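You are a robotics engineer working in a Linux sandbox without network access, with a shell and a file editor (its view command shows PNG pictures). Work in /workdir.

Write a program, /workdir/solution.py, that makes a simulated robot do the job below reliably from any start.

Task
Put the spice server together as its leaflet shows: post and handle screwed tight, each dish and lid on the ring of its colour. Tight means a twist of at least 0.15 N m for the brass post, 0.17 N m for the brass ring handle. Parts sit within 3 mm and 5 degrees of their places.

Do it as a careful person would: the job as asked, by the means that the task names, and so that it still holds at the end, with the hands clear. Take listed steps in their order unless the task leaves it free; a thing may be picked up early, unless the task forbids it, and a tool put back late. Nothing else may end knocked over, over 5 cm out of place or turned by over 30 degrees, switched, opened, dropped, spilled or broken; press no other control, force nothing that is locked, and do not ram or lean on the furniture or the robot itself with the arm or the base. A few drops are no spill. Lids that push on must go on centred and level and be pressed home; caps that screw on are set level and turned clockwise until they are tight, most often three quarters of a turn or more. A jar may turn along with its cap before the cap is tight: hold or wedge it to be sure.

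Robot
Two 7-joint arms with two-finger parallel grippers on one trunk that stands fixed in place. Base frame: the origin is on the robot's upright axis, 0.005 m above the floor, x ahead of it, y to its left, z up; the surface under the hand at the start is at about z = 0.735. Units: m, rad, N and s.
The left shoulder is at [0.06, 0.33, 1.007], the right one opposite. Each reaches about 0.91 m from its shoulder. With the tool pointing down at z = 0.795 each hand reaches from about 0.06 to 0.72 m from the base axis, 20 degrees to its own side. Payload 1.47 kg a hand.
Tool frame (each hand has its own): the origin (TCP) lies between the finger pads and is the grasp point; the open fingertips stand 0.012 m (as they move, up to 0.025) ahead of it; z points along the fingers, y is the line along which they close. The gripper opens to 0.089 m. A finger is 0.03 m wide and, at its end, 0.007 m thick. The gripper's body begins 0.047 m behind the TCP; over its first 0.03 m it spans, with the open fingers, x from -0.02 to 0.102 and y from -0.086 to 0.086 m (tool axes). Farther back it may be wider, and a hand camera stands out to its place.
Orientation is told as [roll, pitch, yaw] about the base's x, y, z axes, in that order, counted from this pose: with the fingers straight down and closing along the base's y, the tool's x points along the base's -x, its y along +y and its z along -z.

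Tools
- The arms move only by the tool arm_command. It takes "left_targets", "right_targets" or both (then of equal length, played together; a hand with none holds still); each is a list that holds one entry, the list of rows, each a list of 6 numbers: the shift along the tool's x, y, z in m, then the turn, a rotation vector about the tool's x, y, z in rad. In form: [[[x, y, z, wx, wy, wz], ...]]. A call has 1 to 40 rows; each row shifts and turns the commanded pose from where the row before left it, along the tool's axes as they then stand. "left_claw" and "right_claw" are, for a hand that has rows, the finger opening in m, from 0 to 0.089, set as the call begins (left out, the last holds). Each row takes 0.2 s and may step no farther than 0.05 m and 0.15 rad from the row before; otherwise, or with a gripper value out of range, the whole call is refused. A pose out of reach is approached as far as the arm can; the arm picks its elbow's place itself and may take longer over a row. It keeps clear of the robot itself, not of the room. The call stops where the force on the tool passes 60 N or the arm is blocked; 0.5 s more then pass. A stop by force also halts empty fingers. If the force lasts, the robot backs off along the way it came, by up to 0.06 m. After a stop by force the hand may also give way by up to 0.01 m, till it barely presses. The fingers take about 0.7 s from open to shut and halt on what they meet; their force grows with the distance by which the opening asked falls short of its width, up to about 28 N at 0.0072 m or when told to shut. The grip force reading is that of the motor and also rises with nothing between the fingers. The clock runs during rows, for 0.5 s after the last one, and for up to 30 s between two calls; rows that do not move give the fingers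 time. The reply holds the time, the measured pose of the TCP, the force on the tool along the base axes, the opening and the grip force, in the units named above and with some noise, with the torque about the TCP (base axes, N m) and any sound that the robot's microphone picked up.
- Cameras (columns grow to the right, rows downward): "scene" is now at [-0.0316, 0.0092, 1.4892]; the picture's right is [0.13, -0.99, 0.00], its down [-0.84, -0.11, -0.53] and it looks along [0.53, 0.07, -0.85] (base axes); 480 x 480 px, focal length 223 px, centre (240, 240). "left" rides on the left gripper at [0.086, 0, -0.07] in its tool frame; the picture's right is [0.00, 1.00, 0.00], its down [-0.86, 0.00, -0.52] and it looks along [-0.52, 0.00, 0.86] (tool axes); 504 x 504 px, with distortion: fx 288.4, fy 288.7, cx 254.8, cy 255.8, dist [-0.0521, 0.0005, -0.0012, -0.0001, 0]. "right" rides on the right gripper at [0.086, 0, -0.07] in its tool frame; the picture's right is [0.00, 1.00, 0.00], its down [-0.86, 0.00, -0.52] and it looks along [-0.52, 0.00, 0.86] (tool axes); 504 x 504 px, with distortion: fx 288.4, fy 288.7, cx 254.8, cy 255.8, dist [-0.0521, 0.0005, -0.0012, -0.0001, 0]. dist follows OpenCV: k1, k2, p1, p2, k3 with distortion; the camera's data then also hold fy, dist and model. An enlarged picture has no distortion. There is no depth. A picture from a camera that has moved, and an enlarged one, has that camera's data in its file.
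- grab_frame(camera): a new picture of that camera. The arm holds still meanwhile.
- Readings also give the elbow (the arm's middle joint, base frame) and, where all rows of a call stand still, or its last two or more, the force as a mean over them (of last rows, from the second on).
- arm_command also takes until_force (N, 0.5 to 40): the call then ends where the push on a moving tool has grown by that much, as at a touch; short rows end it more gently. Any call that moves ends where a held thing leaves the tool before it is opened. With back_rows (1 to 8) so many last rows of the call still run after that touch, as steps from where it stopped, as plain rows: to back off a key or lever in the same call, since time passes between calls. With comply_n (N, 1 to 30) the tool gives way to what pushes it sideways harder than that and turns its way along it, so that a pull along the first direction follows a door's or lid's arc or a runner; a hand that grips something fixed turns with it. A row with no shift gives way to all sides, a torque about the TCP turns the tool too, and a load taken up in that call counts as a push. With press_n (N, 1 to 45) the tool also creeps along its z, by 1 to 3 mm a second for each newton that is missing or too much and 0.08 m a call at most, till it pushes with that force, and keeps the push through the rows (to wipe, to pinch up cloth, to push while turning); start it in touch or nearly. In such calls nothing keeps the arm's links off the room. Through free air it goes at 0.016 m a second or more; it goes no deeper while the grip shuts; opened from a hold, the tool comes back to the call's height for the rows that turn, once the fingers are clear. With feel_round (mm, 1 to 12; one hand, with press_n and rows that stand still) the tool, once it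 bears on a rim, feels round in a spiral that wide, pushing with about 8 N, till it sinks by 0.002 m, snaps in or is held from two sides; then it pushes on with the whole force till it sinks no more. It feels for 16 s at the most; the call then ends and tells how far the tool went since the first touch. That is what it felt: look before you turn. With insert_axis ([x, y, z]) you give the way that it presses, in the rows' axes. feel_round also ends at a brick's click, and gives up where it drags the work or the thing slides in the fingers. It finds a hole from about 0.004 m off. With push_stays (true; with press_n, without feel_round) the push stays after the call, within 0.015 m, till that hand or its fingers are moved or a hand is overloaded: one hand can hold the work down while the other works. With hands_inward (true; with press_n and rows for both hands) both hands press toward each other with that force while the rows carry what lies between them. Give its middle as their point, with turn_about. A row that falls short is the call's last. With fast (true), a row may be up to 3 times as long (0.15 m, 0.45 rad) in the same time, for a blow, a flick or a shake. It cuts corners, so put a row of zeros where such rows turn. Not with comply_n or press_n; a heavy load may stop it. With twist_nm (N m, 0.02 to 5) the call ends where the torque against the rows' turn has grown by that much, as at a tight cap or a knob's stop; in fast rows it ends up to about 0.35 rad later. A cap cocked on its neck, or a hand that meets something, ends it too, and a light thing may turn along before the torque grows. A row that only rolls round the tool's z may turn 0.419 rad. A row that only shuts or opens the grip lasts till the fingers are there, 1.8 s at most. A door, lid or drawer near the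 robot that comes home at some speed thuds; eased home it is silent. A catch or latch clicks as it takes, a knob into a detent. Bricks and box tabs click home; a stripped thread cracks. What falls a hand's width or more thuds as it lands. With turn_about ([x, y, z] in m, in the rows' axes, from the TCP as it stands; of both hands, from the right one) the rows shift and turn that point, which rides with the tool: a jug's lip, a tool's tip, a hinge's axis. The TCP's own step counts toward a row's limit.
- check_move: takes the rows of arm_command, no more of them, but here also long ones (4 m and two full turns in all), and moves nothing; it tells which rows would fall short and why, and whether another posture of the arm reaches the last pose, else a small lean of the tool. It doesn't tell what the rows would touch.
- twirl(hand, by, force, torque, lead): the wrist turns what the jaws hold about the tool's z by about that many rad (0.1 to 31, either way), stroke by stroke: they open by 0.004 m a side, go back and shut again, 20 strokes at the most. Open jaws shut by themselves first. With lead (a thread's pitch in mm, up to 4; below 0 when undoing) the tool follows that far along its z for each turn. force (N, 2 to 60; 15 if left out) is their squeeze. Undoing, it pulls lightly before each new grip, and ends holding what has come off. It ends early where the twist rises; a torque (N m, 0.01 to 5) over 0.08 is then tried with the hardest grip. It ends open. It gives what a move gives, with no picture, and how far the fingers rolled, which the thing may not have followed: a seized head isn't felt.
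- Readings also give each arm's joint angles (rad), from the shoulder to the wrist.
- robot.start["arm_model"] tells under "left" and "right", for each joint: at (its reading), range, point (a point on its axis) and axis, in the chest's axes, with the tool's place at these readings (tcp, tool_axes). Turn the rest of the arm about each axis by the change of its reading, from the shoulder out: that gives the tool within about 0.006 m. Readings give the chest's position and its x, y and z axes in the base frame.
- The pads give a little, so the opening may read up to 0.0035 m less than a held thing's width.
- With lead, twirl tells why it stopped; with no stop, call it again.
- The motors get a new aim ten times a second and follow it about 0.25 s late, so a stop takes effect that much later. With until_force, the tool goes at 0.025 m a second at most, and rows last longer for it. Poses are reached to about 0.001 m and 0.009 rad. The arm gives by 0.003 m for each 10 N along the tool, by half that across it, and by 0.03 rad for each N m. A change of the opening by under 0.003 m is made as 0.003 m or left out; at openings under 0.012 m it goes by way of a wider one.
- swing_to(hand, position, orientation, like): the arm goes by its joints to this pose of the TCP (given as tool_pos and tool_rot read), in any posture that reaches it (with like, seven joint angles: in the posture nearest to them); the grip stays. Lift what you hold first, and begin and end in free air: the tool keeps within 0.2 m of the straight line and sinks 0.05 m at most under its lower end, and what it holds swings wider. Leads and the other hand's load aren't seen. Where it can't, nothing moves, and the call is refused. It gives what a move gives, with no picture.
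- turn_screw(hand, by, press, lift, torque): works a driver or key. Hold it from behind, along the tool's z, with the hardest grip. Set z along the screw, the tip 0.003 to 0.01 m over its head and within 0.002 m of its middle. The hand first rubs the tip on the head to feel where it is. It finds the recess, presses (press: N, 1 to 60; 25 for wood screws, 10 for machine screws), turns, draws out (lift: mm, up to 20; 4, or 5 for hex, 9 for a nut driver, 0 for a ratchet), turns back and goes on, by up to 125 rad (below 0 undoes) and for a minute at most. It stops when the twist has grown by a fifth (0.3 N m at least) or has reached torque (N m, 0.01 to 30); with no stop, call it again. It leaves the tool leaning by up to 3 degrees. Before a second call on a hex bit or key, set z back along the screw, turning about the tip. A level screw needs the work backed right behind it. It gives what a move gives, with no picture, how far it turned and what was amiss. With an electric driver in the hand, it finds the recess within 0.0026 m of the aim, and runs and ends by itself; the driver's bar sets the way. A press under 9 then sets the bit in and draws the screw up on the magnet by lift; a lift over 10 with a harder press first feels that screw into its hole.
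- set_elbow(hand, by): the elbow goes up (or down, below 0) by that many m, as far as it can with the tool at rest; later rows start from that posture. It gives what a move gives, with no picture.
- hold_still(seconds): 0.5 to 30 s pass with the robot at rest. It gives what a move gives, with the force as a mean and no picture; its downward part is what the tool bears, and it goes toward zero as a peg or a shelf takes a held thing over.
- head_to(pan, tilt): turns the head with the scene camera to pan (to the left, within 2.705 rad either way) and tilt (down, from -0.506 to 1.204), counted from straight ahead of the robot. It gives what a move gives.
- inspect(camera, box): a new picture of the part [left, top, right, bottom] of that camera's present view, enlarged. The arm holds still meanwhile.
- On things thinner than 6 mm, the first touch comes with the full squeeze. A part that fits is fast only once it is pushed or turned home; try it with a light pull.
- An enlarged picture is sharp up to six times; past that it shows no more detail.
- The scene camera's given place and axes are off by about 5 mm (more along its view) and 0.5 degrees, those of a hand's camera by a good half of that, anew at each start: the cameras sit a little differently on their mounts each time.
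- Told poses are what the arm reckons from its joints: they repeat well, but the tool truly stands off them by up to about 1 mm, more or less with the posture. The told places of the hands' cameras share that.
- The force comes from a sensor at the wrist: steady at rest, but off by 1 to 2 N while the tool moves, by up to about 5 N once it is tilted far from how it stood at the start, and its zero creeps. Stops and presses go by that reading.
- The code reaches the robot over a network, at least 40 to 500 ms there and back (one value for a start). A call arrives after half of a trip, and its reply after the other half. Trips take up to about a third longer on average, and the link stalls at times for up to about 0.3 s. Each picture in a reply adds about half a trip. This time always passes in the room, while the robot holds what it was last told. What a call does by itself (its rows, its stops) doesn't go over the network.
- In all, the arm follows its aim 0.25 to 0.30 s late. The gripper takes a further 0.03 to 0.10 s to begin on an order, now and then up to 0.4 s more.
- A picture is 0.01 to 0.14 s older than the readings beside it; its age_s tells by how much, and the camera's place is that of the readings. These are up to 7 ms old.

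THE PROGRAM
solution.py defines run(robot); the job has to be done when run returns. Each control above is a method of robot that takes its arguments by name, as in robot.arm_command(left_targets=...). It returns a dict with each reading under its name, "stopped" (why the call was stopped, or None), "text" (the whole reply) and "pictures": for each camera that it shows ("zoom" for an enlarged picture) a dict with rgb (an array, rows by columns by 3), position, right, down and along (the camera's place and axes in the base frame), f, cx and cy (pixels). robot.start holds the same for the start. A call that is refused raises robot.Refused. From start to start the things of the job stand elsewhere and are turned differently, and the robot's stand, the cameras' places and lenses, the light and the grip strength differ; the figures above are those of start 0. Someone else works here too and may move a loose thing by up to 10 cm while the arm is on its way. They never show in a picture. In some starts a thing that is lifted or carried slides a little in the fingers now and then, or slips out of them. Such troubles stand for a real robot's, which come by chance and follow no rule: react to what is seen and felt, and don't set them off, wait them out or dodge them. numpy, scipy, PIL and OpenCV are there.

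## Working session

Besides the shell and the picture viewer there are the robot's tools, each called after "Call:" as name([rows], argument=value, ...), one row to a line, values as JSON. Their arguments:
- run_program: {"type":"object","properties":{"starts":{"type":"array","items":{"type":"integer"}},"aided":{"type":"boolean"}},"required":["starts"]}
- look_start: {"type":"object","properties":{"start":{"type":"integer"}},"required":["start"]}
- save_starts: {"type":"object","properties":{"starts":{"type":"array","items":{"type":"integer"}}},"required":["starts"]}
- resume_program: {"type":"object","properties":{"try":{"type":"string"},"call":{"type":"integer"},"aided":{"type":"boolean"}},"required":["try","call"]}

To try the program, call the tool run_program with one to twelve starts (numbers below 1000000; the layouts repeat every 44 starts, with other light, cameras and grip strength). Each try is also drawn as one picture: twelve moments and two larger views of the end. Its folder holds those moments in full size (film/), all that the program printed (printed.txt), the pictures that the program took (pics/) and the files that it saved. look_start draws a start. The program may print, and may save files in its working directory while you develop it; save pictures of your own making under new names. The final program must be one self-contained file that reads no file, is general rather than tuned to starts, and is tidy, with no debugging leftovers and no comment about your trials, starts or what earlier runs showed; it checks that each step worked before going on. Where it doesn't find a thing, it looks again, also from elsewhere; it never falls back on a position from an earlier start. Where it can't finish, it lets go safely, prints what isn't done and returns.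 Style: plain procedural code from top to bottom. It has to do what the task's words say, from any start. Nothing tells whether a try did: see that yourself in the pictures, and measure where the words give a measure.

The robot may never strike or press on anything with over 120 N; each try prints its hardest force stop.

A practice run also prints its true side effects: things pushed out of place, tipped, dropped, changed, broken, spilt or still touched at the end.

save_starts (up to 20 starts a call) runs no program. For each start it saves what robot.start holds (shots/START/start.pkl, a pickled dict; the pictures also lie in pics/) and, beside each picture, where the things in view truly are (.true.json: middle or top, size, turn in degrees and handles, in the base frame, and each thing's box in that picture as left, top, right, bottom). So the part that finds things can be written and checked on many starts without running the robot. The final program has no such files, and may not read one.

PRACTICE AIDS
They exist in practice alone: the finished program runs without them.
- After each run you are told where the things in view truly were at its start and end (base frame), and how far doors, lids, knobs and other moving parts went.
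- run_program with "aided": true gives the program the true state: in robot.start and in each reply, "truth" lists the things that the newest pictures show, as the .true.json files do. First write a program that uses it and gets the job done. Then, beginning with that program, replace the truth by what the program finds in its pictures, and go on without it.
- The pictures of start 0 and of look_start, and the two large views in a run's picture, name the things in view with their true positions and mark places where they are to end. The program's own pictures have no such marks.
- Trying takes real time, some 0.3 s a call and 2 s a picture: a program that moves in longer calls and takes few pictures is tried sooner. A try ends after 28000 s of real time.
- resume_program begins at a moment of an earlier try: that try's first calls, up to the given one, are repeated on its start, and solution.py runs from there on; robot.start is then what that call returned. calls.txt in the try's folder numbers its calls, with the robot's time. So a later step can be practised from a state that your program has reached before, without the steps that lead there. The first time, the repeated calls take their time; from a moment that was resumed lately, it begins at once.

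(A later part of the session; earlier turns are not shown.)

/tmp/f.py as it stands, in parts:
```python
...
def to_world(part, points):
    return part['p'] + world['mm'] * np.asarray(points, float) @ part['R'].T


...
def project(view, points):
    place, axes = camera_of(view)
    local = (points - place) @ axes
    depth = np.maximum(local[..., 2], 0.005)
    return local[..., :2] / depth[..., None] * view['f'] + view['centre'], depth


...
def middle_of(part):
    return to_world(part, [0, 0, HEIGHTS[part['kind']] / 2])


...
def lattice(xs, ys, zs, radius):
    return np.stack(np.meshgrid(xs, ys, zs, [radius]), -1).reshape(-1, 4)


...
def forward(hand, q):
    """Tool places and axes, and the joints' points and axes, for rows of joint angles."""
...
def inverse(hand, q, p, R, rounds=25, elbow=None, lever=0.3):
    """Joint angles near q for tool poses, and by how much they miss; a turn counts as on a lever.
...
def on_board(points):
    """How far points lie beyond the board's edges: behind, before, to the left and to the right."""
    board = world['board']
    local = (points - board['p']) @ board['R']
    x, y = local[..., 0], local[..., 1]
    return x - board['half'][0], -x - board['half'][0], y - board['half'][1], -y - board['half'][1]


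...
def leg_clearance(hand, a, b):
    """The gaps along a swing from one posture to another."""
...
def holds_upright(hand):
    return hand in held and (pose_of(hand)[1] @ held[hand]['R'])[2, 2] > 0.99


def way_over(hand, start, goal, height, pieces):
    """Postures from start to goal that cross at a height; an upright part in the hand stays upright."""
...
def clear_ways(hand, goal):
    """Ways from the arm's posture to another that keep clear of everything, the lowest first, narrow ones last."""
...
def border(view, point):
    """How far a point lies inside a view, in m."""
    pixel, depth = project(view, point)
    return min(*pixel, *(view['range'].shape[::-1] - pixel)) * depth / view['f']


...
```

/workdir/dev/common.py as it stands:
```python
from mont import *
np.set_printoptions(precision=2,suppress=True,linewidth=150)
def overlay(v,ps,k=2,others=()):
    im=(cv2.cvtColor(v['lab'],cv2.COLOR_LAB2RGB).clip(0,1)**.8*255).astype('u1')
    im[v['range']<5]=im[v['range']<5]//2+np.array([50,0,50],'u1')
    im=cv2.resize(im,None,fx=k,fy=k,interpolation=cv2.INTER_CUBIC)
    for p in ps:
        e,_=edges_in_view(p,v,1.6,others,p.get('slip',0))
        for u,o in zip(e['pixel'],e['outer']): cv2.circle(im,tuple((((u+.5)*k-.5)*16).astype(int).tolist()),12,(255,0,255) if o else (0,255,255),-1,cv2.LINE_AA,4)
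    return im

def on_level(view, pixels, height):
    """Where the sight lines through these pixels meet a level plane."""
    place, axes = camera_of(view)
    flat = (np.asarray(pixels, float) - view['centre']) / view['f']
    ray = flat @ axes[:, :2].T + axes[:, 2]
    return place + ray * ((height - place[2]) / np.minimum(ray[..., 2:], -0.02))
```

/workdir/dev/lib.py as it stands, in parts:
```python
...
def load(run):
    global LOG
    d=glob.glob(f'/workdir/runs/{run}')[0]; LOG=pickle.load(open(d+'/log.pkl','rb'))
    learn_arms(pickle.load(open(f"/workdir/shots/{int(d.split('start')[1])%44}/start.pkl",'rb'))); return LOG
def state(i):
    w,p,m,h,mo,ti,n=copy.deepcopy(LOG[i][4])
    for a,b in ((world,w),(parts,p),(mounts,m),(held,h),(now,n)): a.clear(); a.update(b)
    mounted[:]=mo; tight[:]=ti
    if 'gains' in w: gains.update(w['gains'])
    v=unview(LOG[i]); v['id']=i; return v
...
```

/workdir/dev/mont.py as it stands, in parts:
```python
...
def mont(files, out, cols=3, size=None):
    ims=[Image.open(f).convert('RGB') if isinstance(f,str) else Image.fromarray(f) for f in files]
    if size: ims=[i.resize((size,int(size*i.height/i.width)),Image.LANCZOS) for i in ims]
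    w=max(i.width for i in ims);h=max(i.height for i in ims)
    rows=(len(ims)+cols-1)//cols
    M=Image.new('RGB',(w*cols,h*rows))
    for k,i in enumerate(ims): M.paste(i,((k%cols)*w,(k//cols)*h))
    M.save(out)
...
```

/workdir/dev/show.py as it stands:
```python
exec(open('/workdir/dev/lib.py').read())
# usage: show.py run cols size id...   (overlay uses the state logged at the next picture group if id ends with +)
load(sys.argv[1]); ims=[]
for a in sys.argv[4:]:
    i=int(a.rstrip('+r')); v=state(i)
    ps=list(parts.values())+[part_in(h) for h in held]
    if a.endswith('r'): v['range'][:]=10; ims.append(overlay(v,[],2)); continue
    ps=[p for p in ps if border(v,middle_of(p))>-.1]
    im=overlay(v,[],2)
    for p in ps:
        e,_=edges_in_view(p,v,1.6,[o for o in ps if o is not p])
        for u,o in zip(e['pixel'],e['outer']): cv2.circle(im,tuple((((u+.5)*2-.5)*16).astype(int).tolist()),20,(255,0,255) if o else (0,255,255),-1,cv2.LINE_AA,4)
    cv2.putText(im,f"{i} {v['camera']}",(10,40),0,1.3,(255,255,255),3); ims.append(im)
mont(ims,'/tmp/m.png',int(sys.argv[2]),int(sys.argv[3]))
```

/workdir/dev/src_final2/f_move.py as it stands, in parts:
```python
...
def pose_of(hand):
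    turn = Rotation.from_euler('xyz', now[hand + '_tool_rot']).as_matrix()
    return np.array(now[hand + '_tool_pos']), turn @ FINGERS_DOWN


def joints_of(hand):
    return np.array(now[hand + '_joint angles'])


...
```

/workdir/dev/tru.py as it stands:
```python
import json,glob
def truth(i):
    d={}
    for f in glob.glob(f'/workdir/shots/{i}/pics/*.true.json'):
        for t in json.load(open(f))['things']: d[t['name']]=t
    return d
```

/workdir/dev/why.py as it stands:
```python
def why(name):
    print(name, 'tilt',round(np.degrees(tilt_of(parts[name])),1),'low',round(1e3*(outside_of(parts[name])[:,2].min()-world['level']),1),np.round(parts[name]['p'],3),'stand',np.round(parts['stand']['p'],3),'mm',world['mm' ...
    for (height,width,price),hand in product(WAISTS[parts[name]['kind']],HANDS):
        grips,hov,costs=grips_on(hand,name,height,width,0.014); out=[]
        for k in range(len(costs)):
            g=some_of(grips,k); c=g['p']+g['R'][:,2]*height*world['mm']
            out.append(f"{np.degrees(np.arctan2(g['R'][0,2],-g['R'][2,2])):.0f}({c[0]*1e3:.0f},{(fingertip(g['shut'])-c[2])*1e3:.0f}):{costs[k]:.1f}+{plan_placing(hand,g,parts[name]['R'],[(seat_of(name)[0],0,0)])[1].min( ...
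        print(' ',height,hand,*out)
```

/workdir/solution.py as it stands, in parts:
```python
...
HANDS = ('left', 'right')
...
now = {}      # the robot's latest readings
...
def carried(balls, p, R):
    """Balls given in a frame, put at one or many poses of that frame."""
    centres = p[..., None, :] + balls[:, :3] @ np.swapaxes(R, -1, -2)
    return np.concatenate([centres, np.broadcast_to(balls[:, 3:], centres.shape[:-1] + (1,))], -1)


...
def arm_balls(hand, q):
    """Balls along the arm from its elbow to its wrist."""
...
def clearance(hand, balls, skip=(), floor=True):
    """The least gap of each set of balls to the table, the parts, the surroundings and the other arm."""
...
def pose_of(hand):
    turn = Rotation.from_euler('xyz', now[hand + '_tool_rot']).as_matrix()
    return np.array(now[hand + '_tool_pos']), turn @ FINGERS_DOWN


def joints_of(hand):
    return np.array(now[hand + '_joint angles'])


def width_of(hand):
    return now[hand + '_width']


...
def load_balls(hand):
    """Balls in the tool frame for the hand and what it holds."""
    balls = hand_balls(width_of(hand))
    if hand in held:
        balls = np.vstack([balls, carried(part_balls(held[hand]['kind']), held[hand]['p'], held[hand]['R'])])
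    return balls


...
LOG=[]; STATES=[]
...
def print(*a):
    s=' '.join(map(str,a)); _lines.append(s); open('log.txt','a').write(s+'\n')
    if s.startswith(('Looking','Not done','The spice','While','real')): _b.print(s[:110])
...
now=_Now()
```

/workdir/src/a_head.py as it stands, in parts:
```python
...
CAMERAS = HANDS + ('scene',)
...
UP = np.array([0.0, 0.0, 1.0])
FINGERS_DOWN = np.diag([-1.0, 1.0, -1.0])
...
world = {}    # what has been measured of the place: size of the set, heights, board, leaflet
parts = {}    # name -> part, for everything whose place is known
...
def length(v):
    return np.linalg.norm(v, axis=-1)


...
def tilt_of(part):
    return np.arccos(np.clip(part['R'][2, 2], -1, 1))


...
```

Call:
run_program(starts=[3527,3529,3547,3553,3560,3563,3535,3555,3523,3531,3550,3545])

```text
start 3527: the program ran to its end; ended at 1208 s after 743 calls; force stops 0; side effects: none; picture: runs/045_start3527/film.png
truly, at the start (base frame, m): round cedar stand middle [0.606, 0.078, 0.777], turned 41.0 degrees; blue salt dish middle [0.518, 0.332, 0.776], turned -63.0 degrees; small blue cone lid middle [0.712, -0.145, 0.787], turned 16.0 degrees; green cumin dish middle [0.695, 0.284, 0.771], turned -78.0 degrees; small green cone lid middle [0.556, -0.171, 0.787], turned 14.0 degrees; yellow paprika dish middle [0.384, 0.266, 0.776], turned -20.0 degrees; small yellow cone lid middle [0.449, -0.076, 0.787], turned -155.0 degrees; brass post middle [0.459, -0.151, 0.773], turned -93.0 degrees; brass ring handle middle [0.36, 0.16, 0.762], turned -62.0 degrees; grey wooden board middle [0.544, 0.084, 0.754], turned -78.0 degrees; crank knob middle [0.775, -0.373, 0.764], turned -79.0 degrees; mill drawer middle [0.796, -0.466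, 0.764], turned -79.0 degrees; red napkin middle [0.867, -0.177, 0.772], its own corners [[0.895, -0.077, 0.749], [0.839, -0.152, 0.748], [0.875, -0.29, 0.748], [0.912, -0.127, 0.748]], 17% lying open; hopper cover middle [0.878, -0.348, 0.757], turned -79.0 degrees
truly, at the end (base frame, m): round cedar stand middle [0.606, 0.08, 0.777], turned 37.0 degrees; blue salt dish middle [0.543, 0.072, 0.796], turned 132.0 degrees; small blue cone lid middle [0.543, 0.072, 0.833], turned -29.0 degrees; green cumin dish middle [0.644, 0.029, 0.796], turned 8.0 degrees; small green cone lid middle [0.644, 0.028, 0.833], turned 59.0 degrees; yellow paprika dish middle [0.63, 0.138, 0.796], turned 9.0 degrees; small yellow cone lid middle [0.63, 0.138, 0.833], turned -125.0 degrees; brass post middle [0.606, 0.08, 0.837], turned -18.0 degrees; brass ring handle middle [0.606, 0.08, 0.906], turned 157.0 degrees
Looking again: the blue lid is not where it was.
The spice server is put together.
real 2069 cpu 282 pics 275

start 3529: the program ran to its end; ended at 937 s after 619 calls; force stops 0; side effects: none; picture: runs/045_start3529/film.png
truly, at the start (base frame, m): round cedar stand middle [0.506, 0.144, 0.77], turned 102.0 degrees; blue salt dish middle [0.304, 0.381, 0.765], turned 149.0 degrees; small blue cone lid middle [0.619, -0.06, 0.78], turned 37.0 degrees; green cumin dish middle [0.554, 0.372, 0.769], turned -5.0 degrees; small green cone lid middle [0.504, -0.107, 0.78], turned -109.0 degrees; yellow paprika dish middle [0.32, 0.241, 0.769], turned -157.0 degrees; small yellow cone lid middle [0.398, -0.107, 0.78], turned -64.0 degrees; brass post middle [0.564, 0.007, 0.767], turned 140.0 degrees; brass ring handle middle [0.294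, 0.039, 0.762], turned -51.0 degrees; grey wooden board middle [0.441, 0.111, 0.749], turned -81.0 degrees; crank knob middle [0.624, -0.341, 0.76], turned -84.0 degrees; spice server leaflet middle [0.758, 0.192, 0.876], turned -88.0 degrees; red napkin middle [0.73, -0.153, 0.768], its own corners [[0.767, -0.056, 0.744], [0.704, -0.126, 0.743], [0.729, -0.267, 0.743], [0.779, -0.107, 0.743]], 17% lying open; mill drawer middle [0.636, -0.435, 0.76], turned -84.0 degrees; hopper cover middle [0.727, -0.324, 0.752], turned -84.0 degrees
truly, at the end (base frame, m): round cedar stand middle [0.505, 0.147, 0.77], turned 99.0 degrees; blue salt dish middle [0.484, 0.092, 0.788], turned 124.0 degrees; small blue cone lid middle [0.484, 0.092, 0.822], turned 49.0 degrees; green cumin dish middle [0.563, 0.156, 0.788], turned -50.0 degrees; small green cone lid middle [0.563, 0.156, 0.822], turned -130.0 degrees; yellow paprika dish middle [0.467, 0.193, 0.788], turned -53.0 degrees; small yellow cone lid middle [0.467, 0.193, 0.822], turned -38.0 degrees; brass post middle [0.505, 0.147, 0.825], turned 170.0 degrees; brass ring handle middle [0.505, 0.147, 0.89], turned -6.0 degrees; grey wooden board middle [0.441, 0.111, 0.749], turned -81.0 degrees
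The spice server is put together.
real 1464 cpu 158 pics 231

start 3547: the program ran to its end; ended at 1245 s after 685 calls; force stops 0; side effects: none; picture: runs/045_start3547/film.png
truly, at the start (base frame, m): round cedar stand middle [0.461, 0.035, 0.762], turned -94.0 degrees; blue salt dish middle [0.376, 0.269, 0.761], turned 31.0 degrees; small blue cone lid middle [0.507, -0.222, 0.767], turned -124.0 degrees; green cumin dish middle [0.631, 0.223, 0.757], turned 85.0 degrees; small green cone lid middle [0.453, -0.109, 0.773], turned -93.0 degrees; yellow paprika dish middle [0.318, 0.169, 0.761], turned 8.0 degrees; small yellow cone lid middle [0.314, -0.182, 0.773], turned -59.0 degrees; brass post middle [0.264, 0.039, 0.755], turned 56.0 degrees; brass ring handle middle [0.465, 0.209, 0.753], turned 80.0 degrees; grey wooden board middle [0.418, 0.038, 0.739], turned -94.0 degrees; red napkin middle [0.673, -0.323, 0.757], its own corners [[0.726, -0.234, 0.734], [0.652, -0.292, 0.733], [0.652, -0.435, 0.733], [0.729, -0.287, 0.733]], 17% lying open; crank knob middle [0.535, -0.49, 0.749], turned -94.0 degrees
truly, at the end (base frame, m): round cedar stand middle [0.46, 0.035, 0.762], turned -97.0 degrees; blue salt dish middle [0.5, 0.087, 0.782], turned 15.0 degrees; small blue cone lid middle [0.501, 0.088, 0.82], turned -121.0 degrees; green cumin dish middle [0.396, 0.043, 0.782], turned 110.0 degrees; small green cone lid middle [0.396, 0.043, 0.82], turned -65.0 degrees; yellow paprika dish middle [0.486, -0.025, 0.782], turned 11.0 degrees; small yellow cone lid middle [0.486, -0.025, 0.82], turned -126.0 degrees; brass post middle [0.46, 0.035, 0.823], turned 27.0 degrees; brass ring handle middle [0.46, 0.035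, 0.895], turned 174.0 degrees
Looking again: the yellow lid is not where it was.
Looking again: a move ended early: stopped in row 6 (right hand): the held thing left the tool; the commanded 
The spice server is put together.
real 2023 cpu 231 pics 255

start 3553: the program ran to its end; ended at 1127 s after 636 calls; force stops 0; side effects: none; picture: runs/045_start3553/film.png
truly, at the start (base frame, m): round cedar stand middle [0.632, 0.12, 0.776], turned -103.0 degrees; blue salt dish middle [0.738, 0.278, 0.775], turned -106.0 degrees; small blue cone lid middle [0.685, -0.157, 0.781], turned 121.0 degrees; green cumin dish middle [0.534, 0.416, 0.771], turned 175.0 degrees; small green cone lid middle [0.548, -0.05, 0.786], turned -103.0 degrees; yellow paprika dish middle [0.492, 0.299, 0.775], turned -103.0 degrees; small yellow cone lid middle [0.455, 0.059, 0.786], turned -125.0 degrees; brass post middle [0.655, 0.257, 0.772], turned 52.0 degrees; brass ring handle middle [0.453, 0.137, 0.767], turned -126.0 degrees; grey wooden board middle [0.584, 0.131, 0.753], turned -103.0 degrees
truly, at the end (base frame, m): round cedar stand middle [0.629, 0.123, 0.776], turned -103.0 degrees; blue salt dish middle [0.672, 0.17, 0.795], turned -167.0 degrees; small blue cone lid middle [0.673, 0.17, 0.832], turned 103.0 degrees; green cumin dish middle [0.567, 0.136, 0.795], turned 49.0 degrees; small green cone lid middle [0.567, 0.136, 0.832], turned 2.0 degrees; yellow paprika dish middle [0.648, 0.062, 0.795], turned 153.0 degrees; small yellow cone lid middle [0.648, 0.062, 0.832], turned -108.0 degrees; brass post middle [0.629, 0.123, 0.835], turned 136.0 degrees; brass ring handle middle [0.629, 0.123, 0.905], turned -24.0 degrees
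The spice server is put together.
real 1858 cpu 233 pics 231

start 3560: the program ran to its end; ended at 1051 s after 669 calls; force stops 0; side effects: none; picture: runs/045_start3560/film.png
truly, at the start (base frame, m): round cedar stand middle [0.642, 0.092, 0.77], turned -106.0 degrees; blue salt dish middle [0.653, 0.281, 0.769], turned -106.0 degrees; small blue cone lid middle [0.677, -0.134, 0.78], turned -88.0 degrees; green cumin dish middle [0.76, 0.3, 0.769], turned -16.0 degrees; small green cone lid middle [0.51, -0.075, 0.78], turned 150.0 degrees; yellow paprika dish middle [0.591, 0.392, 0.765], turned -129.0 degrees; small yellow cone lid middle [0.411, -0.126, 0.774], turned 152.0 degrees; brass post middle [0.541, 0.234, 0.766], turned 171.0 degrees; brass ring handle middle [0.486, 0.183, 0.76], turned 58.0 degrees; grey wooden board middle [0.596, 0.105, 0.746], turned -106.0 degrees; crank knob middle [0.611, -0.42, 0.756], turned -105.0 degrees
truly, at the end (base frame, m): round cedar stand middle [0.641, 0.093, 0.77], turned -106.0 degrees; blue salt dish middle [0.69, 0.139, 0.79], turned -31.0 degrees; small blue cone lid middle [0.69, 0.139, 0.829], turned -164.0 degrees; green cumin dish middle [0.575, 0.111, 0.79], turned -48.0 degrees; small green cone lid middle [0.576, 0.111, 0.829], turned 180.0 degrees; yellow paprika dish middle [0.656, 0.027, 0.79], turned -131.0 degrees; small yellow cone lid middle [0.656, 0.027, 0.829], turned 166.0 degrees; brass post middle [0.641, 0.093, 0.833], turned -52.0 degrees; brass ring handle middle [0.641, 0.093, 0.907], turned 90.0 degrees
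The spice server is put together.
real 1938 cpu 235 pics 243

start 3563: the program ran to its end; ended at 1113 s after 667 calls; force stops 0; side effects: none; picture: runs/045_start3563/film.png
truly, at the start (base frame, m): round cedar stand middle [0.675, 0.126, 0.77], turned -85.0 degrees; blue salt dish middle [0.755, 0.428, 0.764], turned 118.0 degrees; small blue cone lid middle [0.769, -0.03, 0.78], turned -37.0 degrees; green cumin dish middle [0.763, 0.302, 0.769], turned 44.0 degrees; small green cone lid middle [0.676, -0.128, 0.78], turned -50.0 degrees; yellow paprika dish middle [0.622, 0.308, 0.769], turned 161.0 degrees; small yellow cone lid middle [0.55, -0.062, 0.78], turned -86.0 degrees; brass post middle [0.533, 0.131, 0.766], turned 1.0 degrees; brass ring handle middle [0.643, -0.013, 0.761], turned 91.0 degrees; grey wooden board middle [0.63, 0.122, 0.747], turned -85.0 degrees
truly, at the end (base frame, m): round cedar stand middle [0.676, 0.127, 0.77], turned -88.0 degrees; blue salt dish middle [0.706, 0.184, 0.789], turned -64.0 degrees; small blue cone lid middle [0.706, 0.184, 0.827], turned -111.0 degrees; green cumin dish middle [0.611, 0.124, 0.789], turned 29.0 degrees; small green cone lid middle [0.611, 0.124, 0.827], turned -61.0 degrees; yellow paprika dish middle [0.71, 0.073, 0.789], turned -50.0 degrees; small yellow cone lid middle [0.71, 0.072, 0.827], turned 33.0 degrees; brass post middle [0.676, 0.127, 0.831], turned 63.0 degrees; brass ring handle middle [0.676, 0.127, 0.901], turned 85.0 degrees
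Looking again: a swing ended early: stopped (left hand): the held thing left the tool; the commanded pose is n
The spice server is put together.
real 1937 cpu 231 pics 240

start 3535: the program ran to its end; ended at 1229 s after 665 calls; force stops 0; side effects: none; picture: runs/045_start3535/film.png
truly, at the start (base frame, m): round cedar stand middle [0.535, 0.127, 0.768], turned 93.0 degrees; blue salt dish middle [0.464, 0.328, 0.767], turned -77.0 degrees; small blue cone lid middle [0.706, -0.02, 0.778], turned 79.0 degrees; green cumin dish middle [0.535, 0.429, 0.754], turned 150.0 degrees; small green cone lid middle [0.375, 0.088, 0.778], turned -150.0 degrees; yellow paprika dish middle [0.617, 0.447, 0.754], turned 21.0 degrees; small yellow cone lid middle [0.607, -0.05, 0.778], turned -97.0 degrees; brass post middle [0.34, 0.257, 0.761], turned -93.0 degrees; brass ring handle middle [0.482, -0.116, 0.746], turned -118.0 degrees; grey wooden board middle [0.501, 0.153, 0.745], turned -77.0 degrees; crank knob middle [0.728, -0.279, 0.755], turned -79.0 degrees
truly, at the end (base frame, m): round cedar stand middle [0.533, 0.129, 0.768], turned 92.0 degrees; blue salt dish middle [0.503, 0.071, 0.788], turned -167.0 degrees; small blue cone lid middle [0.502, 0.072, 0.825], turned 94.0 degrees; green cumin dish middle [0.599, 0.131, 0.788], turned -1.0 degrees; small green cone lid middle [0.599, 0.131, 0.825], turned -150.0 degrees; yellow paprika dish middle [0.499, 0.184, 0.788], turned -26.0 degrees; small yellow cone lid middle [0.499, 0.184, 0.825], turned -89.0 degrees; brass post middle [0.533, 0.129, 0.829], turned -98.0 degrees; brass ring handle middle [0.533, 0.129, 0.9], turned -4.0 degrees; grey wooden board middle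 [0.501, 0.154, 0.745], turned -77.0 degrees
The spice server is put together.
real 1797 cpu 184 pics 240

start 3555: the program ran to its end; ended at 1037 s after 664 calls; force stops 0; side effects: none; picture: runs/045_start3555/film.png
truly, at the start (base frame, m): round cedar stand middle [0.544, 0.137, 0.776], turned -167.0 degrees; blue salt dish middle [0.431, 0.337, 0.775], turned -111.0 degrees; small blue cone lid middle [0.485, -0.038, 0.786], turned 26.0 degrees; green cumin dish middle [0.521, 0.408, 0.77], turned 21.0 degrees; small green cone lid middle [0.55, -0.161, 0.775], turned -18.0 degrees; yellow paprika dish middle [0.319, 0.273, 0.775], turned 170.0 degrees; small yellow cone lid middle [0.403, -0.114, 0.786], turned 139.0 degrees; brass post middle [0.298, 0.161, 0.767], turned -169.0 degrees; brass ring handle middle [0.41, 0.114, 0.766], turned 121.0 degrees; grey wooden board middle [0.475, 0.122, 0.752], turned -77.0 degrees; crank knob middle [0.699, -0.326, 0.763], turned -78.0 degrees; red napkin middle [0.788, -0.13, 0.77], its own corners [[0.815, -0.03, 0.747], [0.76, -0.105, 0.746], [0.797, -0.243, 0.746], [0.833, -0.079, 0.746]], 17% lying open; spice server leaflet middle [0.812, 0.205, 0.878], turned -74.0 degrees
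truly, at the end (base frame, m): round cedar stand middle [0.542, 0.139, 0.776], turned -167.0 degrees; blue salt dish middle [0.608, 0.119, 0.796], turned -126.0 degrees; small blue cone lid middle [0.609, 0.119, 0.836], turned 30.0 degrees; green cumin dish middle [0.527, 0.206, 0.796], turned -113.0 degrees; small green cone lid middle [0.528, 0.206, 0.836], turned -6.0 degrees; yellow paprika dish middle [0.493, 0.093, 0.796], turned 95.0 degrees; small yellow cone lid middle [0.492, 0.092, 0.836], turned 67.0 degrees; brass post middle [0.542, 0.139, 0.84], turned 8.0 degrees; brass ring handle middle [0.542, 0.139, 0.915], turned 126.0 degrees; grey wooden board middle [0.475, 0.122, 0.752], turned -77.0 degrees
Looking again: a move ended early: stopped in row 5 (left hand): the held thing left the tool; the commanded p
The spice server is put together.
real 1704 cpu 203 pics 242

start 3523: the program ran to its end; ended at 354 s after 211 calls; force stops 0; side effects: none; picture: runs/045_start3523/film.png
truly, at the start (base frame, m): round cedar stand middle [0.7, 0.056, 0.769], turned -98.0 degrees; blue salt dish middle [0.539, 0.05, 0.768], turned -10.0 degrees; small blue cone lid middle [0.769, -0.144, 0.778], turned -172.0 degrees; green cumin dish middle [0.709, 0.306, 0.768], turned -76.0 degrees; small green cone lid middle [0.646, -0.11, 0.778], turned -3.0 degrees; yellow paprika dish middle [0.554, 0.276, 0.768], turned 108.0 degrees; small yellow cone lid middle [0.485, -0.129, 0.778], turned 142.0 degrees; brass post middle [0.64, 0.205, 0.766], turned 45.0 degrees; brass ring handle middle [0.501, 0.158, 0.761], turned -78.0 degrees
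truly, at the end (base frame, m): round cedar stand middle [0.699, 0.057, 0.769], turned -98.0 degrees; blue salt dish middle [0.539, 0.05, 0.768], turned -10.0 degrees; small blue cone lid middle [0.769, -0.144, 0.778], turned -172.0 degrees; green cumin dish middle [0.709, 0.306, 0.768], turned -76.0 degrees; small green cone lid middle [0.646, -0.11, 0.778], turned -3.0 degrees; yellow paprika dish middle [0.554, 0.276, 0.768], turned 108.0 degrees; small yellow cone lid middle [0.485, -0.129, 0.778], turned 142.0 degrees; brass post middle [0.59, -0.052, 0.765], turned -93.0 degrees; brass ring handle middle [0.501, 0.158, 0.761], turned -78.0 degrees
Looking again: the post is not where it was.
Looking again: the post does not go into its seat.
Looking again: the post is not in the fingers as it should be.
Looking again: there is no clear way for the arm.
Looking again: there is no clear way for the arm.
Looking again: there is no clear way for the arm.
Looking again: there is no clear way for the arm.
Looking again: there is no clear way for the arm.
Looking again: there is no clear way for the arm.
Looking again: there is no clear way for the arm.
Looking again: there is no clear way for the arm.
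Looking again: there is no clear way for the arm.
Looking again: there is no clear way for the arm.
Looking again: there is no clear way for the arm.
Looking again: there is no clear way for the arm.
Not done: post, handle, yellow dish, green dish, blue dish, yellow lid, green lid, blue lid
real 619 cpu 103 pics 99

start 3531: the program ran to its end; ended at 1096 s after 654 calls; force stops 0; side effects: none; picture: runs/045_start3531/film.png
truly, at the start (base frame, m): round cedar stand middle [0.677, 0.102, 0.778], turned 110.0 degrees; blue salt dish middle [0.625, 0.36, 0.765], turned -27.0 degrees; small blue cone lid middle [0.684, -0.201, 0.776], turned -126.0 degrees; green cumin dish middle [0.734, 0.314, 0.777], turned 137.0 degrees; small green cone lid middle [0.472, -0.162, 0.782], turned -151.0 degrees; yellow paprika dish middle [0.495, 0.305, 0.777], turned 74.0 degrees; small yellow cone lid middle [0.473, -0.05, 0.788], turned -128.0 degrees; brass post middle [0.486, 0.109, 0.774], turned -65.0 degrees; brass ring handle middle [0.48, 0.202, 0.769], turned 61.0 degrees; grey wooden board middle [0.591, 0.09, 0.755], turned -93.0 degrees
truly, at the end (base frame, m): round cedar stand middle [0.676, 0.104, 0.778], turned 104.0 degrees; blue salt dish middle [0.659, 0.043, 0.797], turned 168.0 degrees; small blue cone lid middle [0.659, 0.043, 0.833], turned -109.0 degrees; green cumin dish middle [0.738, 0.119, 0.797], turned 123.0 degrees; small green cone lid middle [0.738, 0.12, 0.833], turned -150.0 degrees; yellow paprika dish middle [0.632, 0.15, 0.797], turned 59.0 degrees; small yellow cone lid middle [0.632, 0.15, 0.833], turned -130.0 degrees; brass post middle [0.676, 0.104, 0.837], turned 129.0 degrees; brass ring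 handle middle [0.676, 0.104, 0.906], turned 123.0 degrees
The spice server is put together.
real 1949 cpu 275 pics 237

start 3550: the program ran to its end; ended at 1266 s after 660 calls; force stops 0; side effects: none; picture: runs/045_start3550/film.png
truly, at the start (base frame, m): round cedar stand middle [0.535, 0.112, 0.771], turned 7.0 degrees; blue salt dish middle [0.501, 0.409, 0.757], turned -47.0 degrees; small blue cone lid middle [0.598, -0.123, 0.771], turned 160.0 degrees; green cumin dish middle [0.68, 0.394, 0.757], turned -169.0 degrees; small green cone lid middle [0.359, 0.11, 0.781], turned -106.0 degrees; yellow paprika dish middle [0.519, 0.309, 0.77], turned 97.0 degrees; small yellow cone lid middle [0.382, -0.099, 0.774], turned -147.0 degrees; brass post middle [0.332, 0.223, 0.764], turned 104.0 degrees; brass ring handle middle [0.486, -0.123, 0.75], turned -41.0 degrees; grey wooden board middle [0.484, 0.149, 0.748], turned -95.0 degrees; crank knob middle [0.581, -0.351, 0.757], turned -95.0 degrees; red napkin middle [0.723, -0.188, 0.766], its own corners [[0.778, -0.1, 0.743], [0.703, -0.156, 0.742], [0.7, -0.299, 0.742], [0.78, -0.152, 0.742]], 17% lying open; mill drawer middle [0.575, -0.446, 0.759], turned -95.0 degrees; hopper cover middle [0.686, -0.355, 0.751], turned -95.0 degrees
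truly, at the end (base frame, m): round cedar stand middle [0.536, 0.112, 0.771], turned 6.0 degrees; blue salt dish middle [0.478, 0.138, 0.79], turned -82.0 degrees; small blue cone lid middle [0.477, 0.139, 0.826], turned -168.0 degrees; green cumin dish middle [0.542, 0.05, 0.79], turned -139.0 degrees; small green cone lid middle [0.542, 0.049, 0.826], turned -120.0 degrees; yellow paprika dish middle [0.586, 0.149, 0.79], turned -142.0 degrees; small yellow cone lid middle [0.585, 0.149, 0.826], turned -108.0 degrees; brass post middle [0.536, 0.112, 0.83], turned -17.0 degrees; brass ring handle middle [0.536, 0.112, 0.899], turned -177.0 degrees; grey wooden board middle [0.484, 0.149, 0.748], turned -95.0 degrees
Looking again: the yellow dish is not where it was.
The spice server is put together.
real 2021 cpu 246 pics 245

start 3545: the program ran to its end; ended at 1546 s after 571 calls; force stops 0; side effects: none; picture: runs/045_start3545/film.png
truly, at the start (base frame, m): round cedar stand middle [0.581, 0.074, 0.777], turned -103.0 degrees; blue salt dish middle [0.584, 0.257, 0.776], turned -103.0 degrees; small blue cone lid middle [0.663, -0.108, 0.786], turned 84.0 degrees; green cumin dish middle [0.697, 0.286, 0.776], turned 64.0 degrees; small green cone lid middle [0.533, -0.152, 0.786], turned -20.0 degrees; yellow paprika dish middle [0.474, 0.365, 0.764], turned -167.0 degrees; small yellow cone lid middle [0.418, -0.05, 0.786], turned 147.0 degrees; brass post middle [0.471, 0.146, 0.773], turned -2.0 degrees; brass ring handle middle [0.366, -0.127, 0.759], turned -106.0 degrees; crank knob middle [0.57, -0.423, 0.764], turned -101.0 degrees; red napkin middle [0.729, -0.277, 0.773], its own corners [[0.794, -0.196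, 0.75], [0.713, -0.244, 0.749], [0.694, -0.385, 0.749], [0.79, -0.248, 0.749]], 17% lying open; grey wooden board middle [0.539, 0.084, 0.755], turned -103.0 degrees; hopper cover middle [0.674, -0.439, 0.758], turned -101.0 degrees; mill drawer middle [0.553, -0.517, 0.766], turned -101.0 degrees
truly, at the end (base frame, m): round cedar stand middle [0.58, 0.079, 0.777], turned -104.0 degrees; blue salt dish middle [0.584, 0.257, 0.776], turned -103.0 degrees; small blue cone lid middle [0.663, -0.108, 0.786], turned 84.0 degrees; green cumin dish middle [0.697, 0.287, 0.776], turned 64.0 degrees; small green cone lid middle [0.533, -0.151, 0.786], turned -20.0 degrees; yellow paprika dish middle [0.474, 0.365, 0.764], turned -167.0 degrees; small yellow cone lid middle [0.42, -0.02, 0.786], turned 146.0 degrees; brass post middle [0.58, 0.079, 0.833], turned -95.0 degrees; brass ring handle middle [0.366, -0.127, 0.759], turned -104.0 degrees
Looking again: there is no room to grip the handle.
Looking again: there is no room to grip the handle.
Looking again: there is no room to grip the handle.
Looking again: there is no room to grip the handle.
Looking again: there is no room to grip the handle.
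Looking again: there is no room to grip the handle.
Looking again: there is no room to grip the handle.
Looking again: there is no room to grip the handle.
Looking again: there is no room to grip the handle.
Looking again: there is no room to grip the handle.
Looking again: there is no room to grip the handle.
Not done: handle, yellow dish, green dish, blue dish, yellow lid, green lid, blue lid
real 3546 cpu 1772 pics 288
```

```bash
cd /workdir; cp dev/final_v2.py solution.py; grep -v "closer\|refit stand" runs/045_start3523/log.txt | cut -c1-170 | head -64; cat > /tmp/a.py <<'E'
exec(open('/workdir/dev/lib.py').read())
load('045_start3523')
for i in (len(LOG)-2,len(LOG)-1):
    state(i)
    print(i,now['time_s'],list(held))
    for h in HANDS: print(h,np.round(pose_of(h)[0],3),np.round(pose_of(h)[1][:,2],2),joints_of(h),width_of(h),clearance(h,carried(load_balls(h),*pose_of(h))),clearance(h,arm_balls(h,joints_of(h)[None])))
E
python3 /tmp/a.py; tail -32 runs/045_start3523/calls.txt | tr '\n' ';'
```

```text
survey 66.5 ss:0.00 bd:0.66 bl:0.66 gd:0.62 gl:0.71 yd:0.68 yl:0.74 hh:0.72 pp:0.70
post 66.5
  plan post left 1.52 -65.0 (24, 38)
    refit post 0.08 0.1 0.05 1.0 [ 6.  -3.6 -8.2] 22.4 41
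Looking again: the post is not where it was.
survey 124.7 ss:0.00 bd:0.58 bl:0.60 gd:0.55 gl:0.63 yd:0.58 yl:0.68 hh:0.64 pp:0.73
post 124.7
  plan post left 5.6 91.0 (24, 38)
    refit post 0.94 0.94 0.92 1.0 [-1.6  0.7 -1.5] 0.3 51
    refit post 0.95 0.95 0.92 1.0 [ 0. -0.  0.] 0.0 51
    refit post 0.94 0.95 0.95 1.0 [-2.3 -0.3 -1.9] 0.1 52
    refit post 0.94 0.94 0.94 2.0 [ 0.1  0.  -0. ] 0.0 52
   down False [ 0.3 -0.  -0.6] False [-0.4 -0.2  0.2] 3.5
    refit post 0.98 0.95 0.95 0.77 [-2.5  0.2 -1.7] 0.3 53
    refit post 0.78 0.82 0.96 0.93 [ 0.6 -0.1  0.5] 1.3 56
   line up [ 1.2  1.3 45.5] 1.2
    refit post 0.82 0.81 0.9 0.95 [ 1.2  0.4 -0.1] 0.6 59
   line up [ 0.1 -0.4 -0.1] 0.9
   lowered [0.3 1.4 9.8] True
    refit post 0.85 0.85 0.89 0.93 [ 1.   0.5 -0.2] 0.8 62
   seated [ 1.5  1.8 10. ] 0.6
    refit post 0.82 0.81 0.91 0.92 [-0.1  0.  -0.2] 0.1 65
   line up [1.5 1.9 0.1] 0.6
    refit post 0.83 0.83 0.91 0.93 [ 0.1 -0.3  0.3] 0.0 68
   line up [-0.3  0.1  0.4] 0.2
   lowered [ 1.6 -0.8 11. ] True
    refit post 0.83 0.84 0.9 0.91 [-0.   0.3  0. ] 0.1 71
   seated [ 1.8 -0.  11. ] 0.4
    refit post 0.83 0.83 0.9 0.92 [ 0.1 -0.4 -0.3] 0.1 74
   line up [ 1.2 -0.6  0.5] 0.3
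    refit post 0.85 0.84 0.9 0.92 [0.1 0.4 0.2] 0.0 77
   line up [0.3 0.  0.2] 0.2
   lowered [ 0.3 -0.9 11.1] True
    refit post 0.83 0.82 0.91 0.92 [ 0.2 -0.1 -0.5] 0.0 80
   seated [ 0.5 -1.  10.6] 0.1
    refit post 0.82 0.83 0.91 0.93 [-0.3  0.1 -0.2] 0.2 83
   line up [ 0.3 -1.1  0.8] 0.1
    refit post 0.83 0.83 0.91 0.93 [-0.3 -0.1  0.7] 0.0 86
   line up [0.2 0.4 0.6] 0.2
   lowered [-1.3  0.3 11. ] True
    refit post 0.87 0.86 0.9 0.91 [ 0.1 -0.1 -0.1] 0.1 89
   seated [-1.3  0.1 10.9] 0.4
Looking again: the post does not go into its seat.
survey 262.0 ss:0.00 bd:0.59 bl:0.51 gd:0.56 gl:0.52 yd:0.58 yl:0.67 hh:0.64
post 262.0
REFUSED left [-0.22 -0.89  0.01  2.4   0.31  1.45  2.08] [-0.27  1.08  0.5   1.22  1.15  1.34 -2.18]
GLIDE [1.23933011e-07] 0.4507823154577201 0.013719670048849237 0.1089971960292995
    refit post 0.94 0.95 0.95 1.91 [-0.5 -1.6 -1.3] 0.8 98
   line up [ 0.3 -0.  43.2] 0.9
    width 0.0167 0.023643621746622753 2.396, 0.466, 1.553, 1.812]
right_elbow: [-0.1307, -0.268, 1.226]
chest position: [-0.0, -0.0001, 1.0071]
chest axes: [[1.0, 0.0, 0.0], [0.0, 1.0, 0.0], [0.0, 0.0, 1.0]]
head pan, tilt: [0.063, 0.834]
Looking again: the post is not in the fingers as it should be.
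Looking again: there is no clear way for the arm.
Looking again: there is no clear way for the arm.
Looking again: there is no clear way for the arm.
Looking again: there is no clear way for the arm.
Looking again: there is no clear way for the arm.
Looking again: there is no clear way for the arm.
Looking again: there is no clear way for the arm.
Looking again: there is no clear way for the arm.
Looking again: there is no clear way for the arm.
97 280.6 ['left']
left [0.7  0.07 0.91] [-0.06 -1.   -0.04] [-0.29  1.09  0.53  1.22  1.12  1.33 -2.17] 0.0232 0.050695734916617115 [0.1]
right [ 0.32 -0.3   1.12] [ 0.23  0.39 -0.89] [-0.31 -0.92  0.    2.4   0.47  1.55  1.81] 0.0889 0.1 [0.1]
98 280.6 ['left']
left [0.7  0.07 0.91] [-0.06 -1.   -0.04] [-0.29  1.09  0.53  1.22  1.12  1.33 -2.17] 0.0232 0.050695734916617115 [0.1]
right [ 0.32 -0.3   1.12] [ 0.23  0.39 -0.89] [-0.31 -0.92  0.    2.4   0.47  1.55  1.81] 0.0889 0.1 [0.1]
179 264.4 s inspect;180 276.1 s swing_to;181 279.4 s swing_to;182 280.6 s hold_still;183 280.9 s inspect;184 281.6 s inspect;185 282.0 s inspect;186 283.6 s arm_command;187 285.9 s arm_command;188 287.2 s hold_still;189 288.5 s hold_still;190 290.6 s arm_command;191 293.6 s hold_still;192 296.6 s hold_still;193 299.6 s hold_still;194 302.6 s hold_still;195 305.7 s hold_still;196 308.8 s hold_still;197 311.8 s hold_still;198 314.8 s hold_still;199 317.8 s hold_still;200 320.8 s hold_still;201 323.8 s hold_still;202 326.8 s hold_still;203 329.5 s swing_to;204 331.7 s swing_to;205 334.3 s swing_to;206 342.1 s arm_command;207 343.5 s arm_command;208 345.9 s arm_command;209 352.1 s swing_to;210 353.5 s arm_command;
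```

```bash
cd /workdir; cat > /tmp/a.py <<'E'
exec(open('/workdir/dev/lib.py').read())
load('045_start3523')
def put(h,q):
    p,R,_,_=forward(h,q[None]); now[h+'_tool_pos']=p[0]; now[h+'_tool_rot']=Rotation.from_matrix(R[0]@FINGERS_DOWN).as_euler('xyz'); now[h+'_joint angles']=q
state(93); goal=joints_of('left')
for dz in (0,0.007,-0.043):
    state(98); h='left'; now['left_width']=.0167
    p,R=pose_of(h); put(h,inverse(h,joints_of(h),p+dz*UP,R)[0][0]); print(dz,joints_of(h),len(list(clear_ways(h,goal))))
    start=joints_of(h); ends=forward(h,np.array([start,goal]))[0]; fewest = 1 + int(abs(goal - start).max() / 1.6) * holds_upright(h)
    if dz>0:
      for rise, more in product((0, 0.06, 0.14, 0.23), (0, 1, 3)):
        way = way_over(h, start, goal, ends[:, 2].min() + rise, fewest + more)
        print(rise,more,[round(leg_clearance(h,a,b).min(),3) for a,b in zip(way,way[1:])])
E
python3 /tmp/a.py; python3 dev/show.py 045_start3523 3 420 78 79 80 96 97 98
```

```text
0 [-0.29  1.09  0.53  1.22  1.12  1.33 -2.17] 0
0.007 [-0.29  1.07  0.54  1.23  1.12  1.33 -2.16] 0
0 0 [np.float64(0.057), np.float64(0.094), np.float64(-0.9), np.float64(-0.9)]
0 1 [np.float64(0.057), np.float64(0.096), np.float64(-0.9), np.float64(0.1), np.float64(-0.9)]
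0 3 [np.float64(0.057), np.float64(0.085), np.float64(0.094), np.float64(-0.9), np.float64(-0.9), np.float64(0.1), np.float64(-0.9)]
0.06 0 [np.float64(0.057), np.float64(0.094), np.float64(0.094), np.float64(-0.9), np.float64(-0.9)]
0.06 1 [np.float64(0.057), np.float64(0.096), np.float64(0.096), np.float64(-0.9), np.float64(0.1), np.float64(-0.9)]
0.06 3 [np.float64(0.057), np.float64(0.1), np.float64(0.094), np.float64(0.094), np.float64(-0.9), np.float64(-0.9), np.float64(0.1), np.float64(-0.9)]
0.14 0 [np.float64(0.057), np.float64(0.1), np.float64(-0.9), np.float64(-0.9), np.float64(-0.9)]
0.14 1 [np.float64(0.057), np.float64(0.1), np.float64(0.1), np.float64(-0.9), np.float64(0.1), np.float64(-0.9)]
0.14 3 [np.float64(0.057), np.float64(0.1), np.float64(0.1), np.float64(0.1), np.float64(0.1), np.float64(-0.9), np.float64(0.1), np.float64(-0.9)]
0.23 0 [np.float64(0.057), np.float64(0.1), np.float64(-0.9), np.float64(-0.9), np.float64(-0.9)]
0.23 1 [np.float64(0.057), np.float64(0.1), np.float64(0.1), np.float64(-0.9), np.float64(0.1), np.float64(-0.9)]
0.23 3 [np.float64(0.057), np.float64(0.1), np.float64(0.1), np.float64(0.1), np.float64(0.1), np.float64(-0.9), np.float64(0.1), np.float64(-0.9)]
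-0.043 [-0.27  1.18  0.52  1.17  1.1   1.33 -2.21] 0
```

View /tmp/m.png

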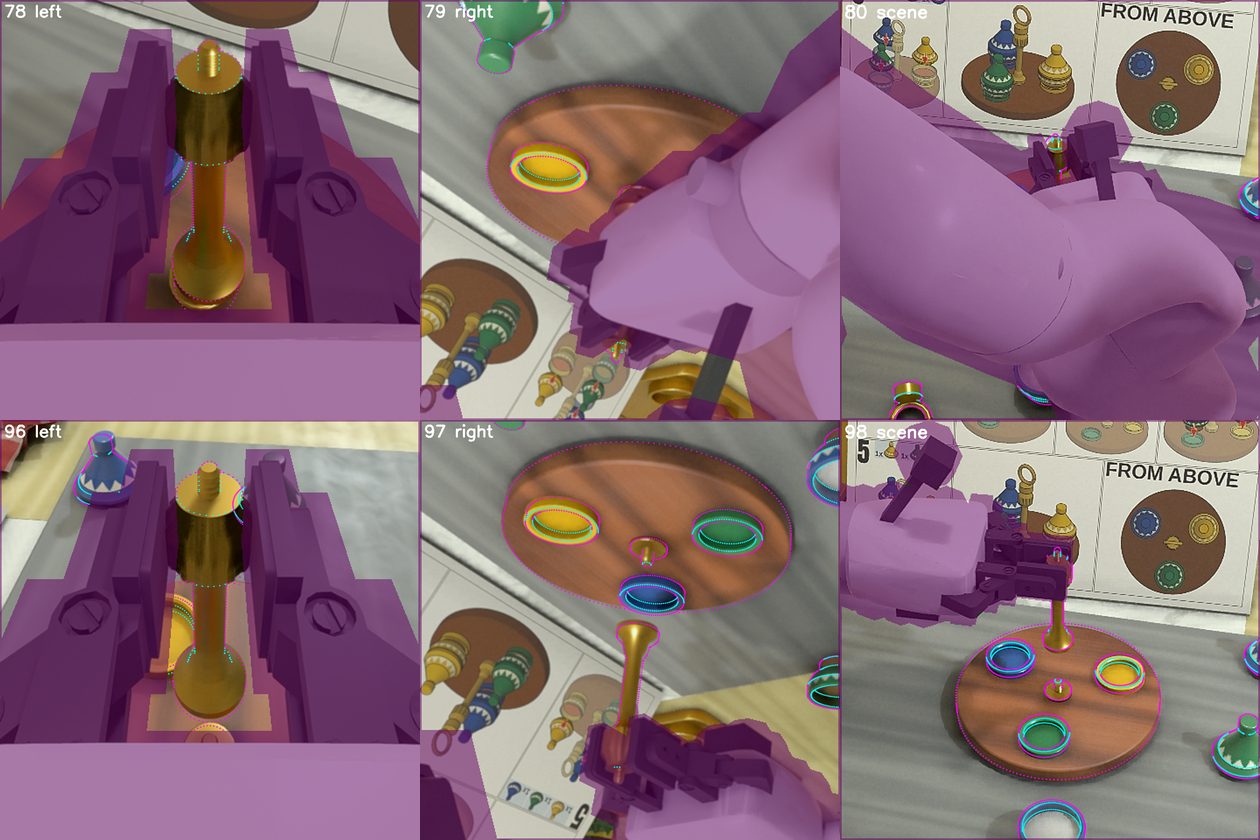

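```bash
cd /workdir; sed -n '/^handle/,$p' runs/045_start3545/log.txt | grep -v "closer\|refit" | cut -c1-130 | head -12; grep "closer handle" runs/045_start3545/log.txt | head -4; cat > /tmp/a.py <<'E'
exec(open('/workdir/dev/lib.py').read()); exec(open('/workdir/dev/why.py').read())
load('045_start3545')
state(len(LOG)-1); 
ks=[i for i,e in enumerate(LOG) if 'handle' in e[4][1] and e[4][6]['time_s']>500]
state(ks[0]); H=parts['handle']; print(ks[0],np.degrees(tilt_of(H)),np.round(world['board']['R'].T@H['R'],2),world['mm'])
for z in (0,5.3,30.8,50): p=to_world(H,z*UP); print(z,np.round(1e3*np.array(on_board(p)),1),round(1e3*(p[2]-world['level']),1))
best=[]
for i in range(60,200):
    v=state(i); 
    if border(v,middle_of(H))>.03: best.append((v['f']/length(v['told']-H['p']),i,v['camera']))
ims=[]
for c in CAMERAS:
    i=max(b for b in best if b[2]==c)[1]; v=state(i); im=overlay(v,[H],3); B=world['board']
    for u in project(v,B['p']+lattice(np.linspace(-1,1,300)*B['half'][0],[-B['half'][1]],[0],0)[:,:3]@B['R'].T)[0]: cv2.circle(im,tuple(np.clip(u*3+1,-9999,9999).astype(int).tolist()),1,(255,0,0),-1)
    u=(project(v,middle_of(H))[0]*3).astype(int); u=np.clip(u,300,len(im)-300); ims.append(im[u[1]-300:u[1]+300,u[0]-300:u[0]+300].copy())
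mont(ims,'/tmp/m.png',3,400)
E
python3 /tmp/a.py
```

```text
handle 387.0
  plan handle None inf None None
  plan handle None inf None None
  plan yellow lid left 0.01 0.0 (16, 30)
   down False [ 0.5 -0.4  0.6] False [-0.2  0.8  0.3] 37.3
survey 457.9 ss:0.00 bd:0.49 bl:0.69 gd:0.55 gl:0.61 yd:0.47 hh:0.47 yl:0.74 pp:[ 0.  -0.1  0.2]0.2
handle 457.9
  plan handle None inf None None
  plan handle None inf None None
Looking again: there is no room to grip the handle.
survey 513.1 ss:0.00 bd:0.40 bl:0.62 gd:0.49 gl:0.65 yd:0.41 yl:0.64 hh:0.42 pp:[ 0.  -0.1  0.2]0.2
handle 513.1
    closer handle [478. 140. 767.] 106 0.24 0.31 0.46 0.43 0.81 3.0 True 19
    closer handle [471. 174. 775.] 90 0.33 0.48 0.58 0.5 0.94 3.0 True 19
    closer handle [470. 174. 772.] 103 0.48 0.45 0.58 0.56 0.94 3.0 True 19
    closer handle [ 366. -127.  759.] 94 0.48 0.59 0.88 0.88 0.89 3.0 True 72
104 93.56230343841857 [[-0.01 -0.08 -1.  ]
 [-0.87 -0.48  0.05]
 [-0.49  0.87 -0.06]] 0.0009366801160270928
0 [-260.1  -70.9 -482.    11. ] -0.5
5.3 [-265.1  -65.9 -481.8   10.8] -0.8
30.8 [-288.9  -42.1 -480.6    9.6] -2.3
50 [-306.8  -24.2 -479.7    8.7] -3.4
```

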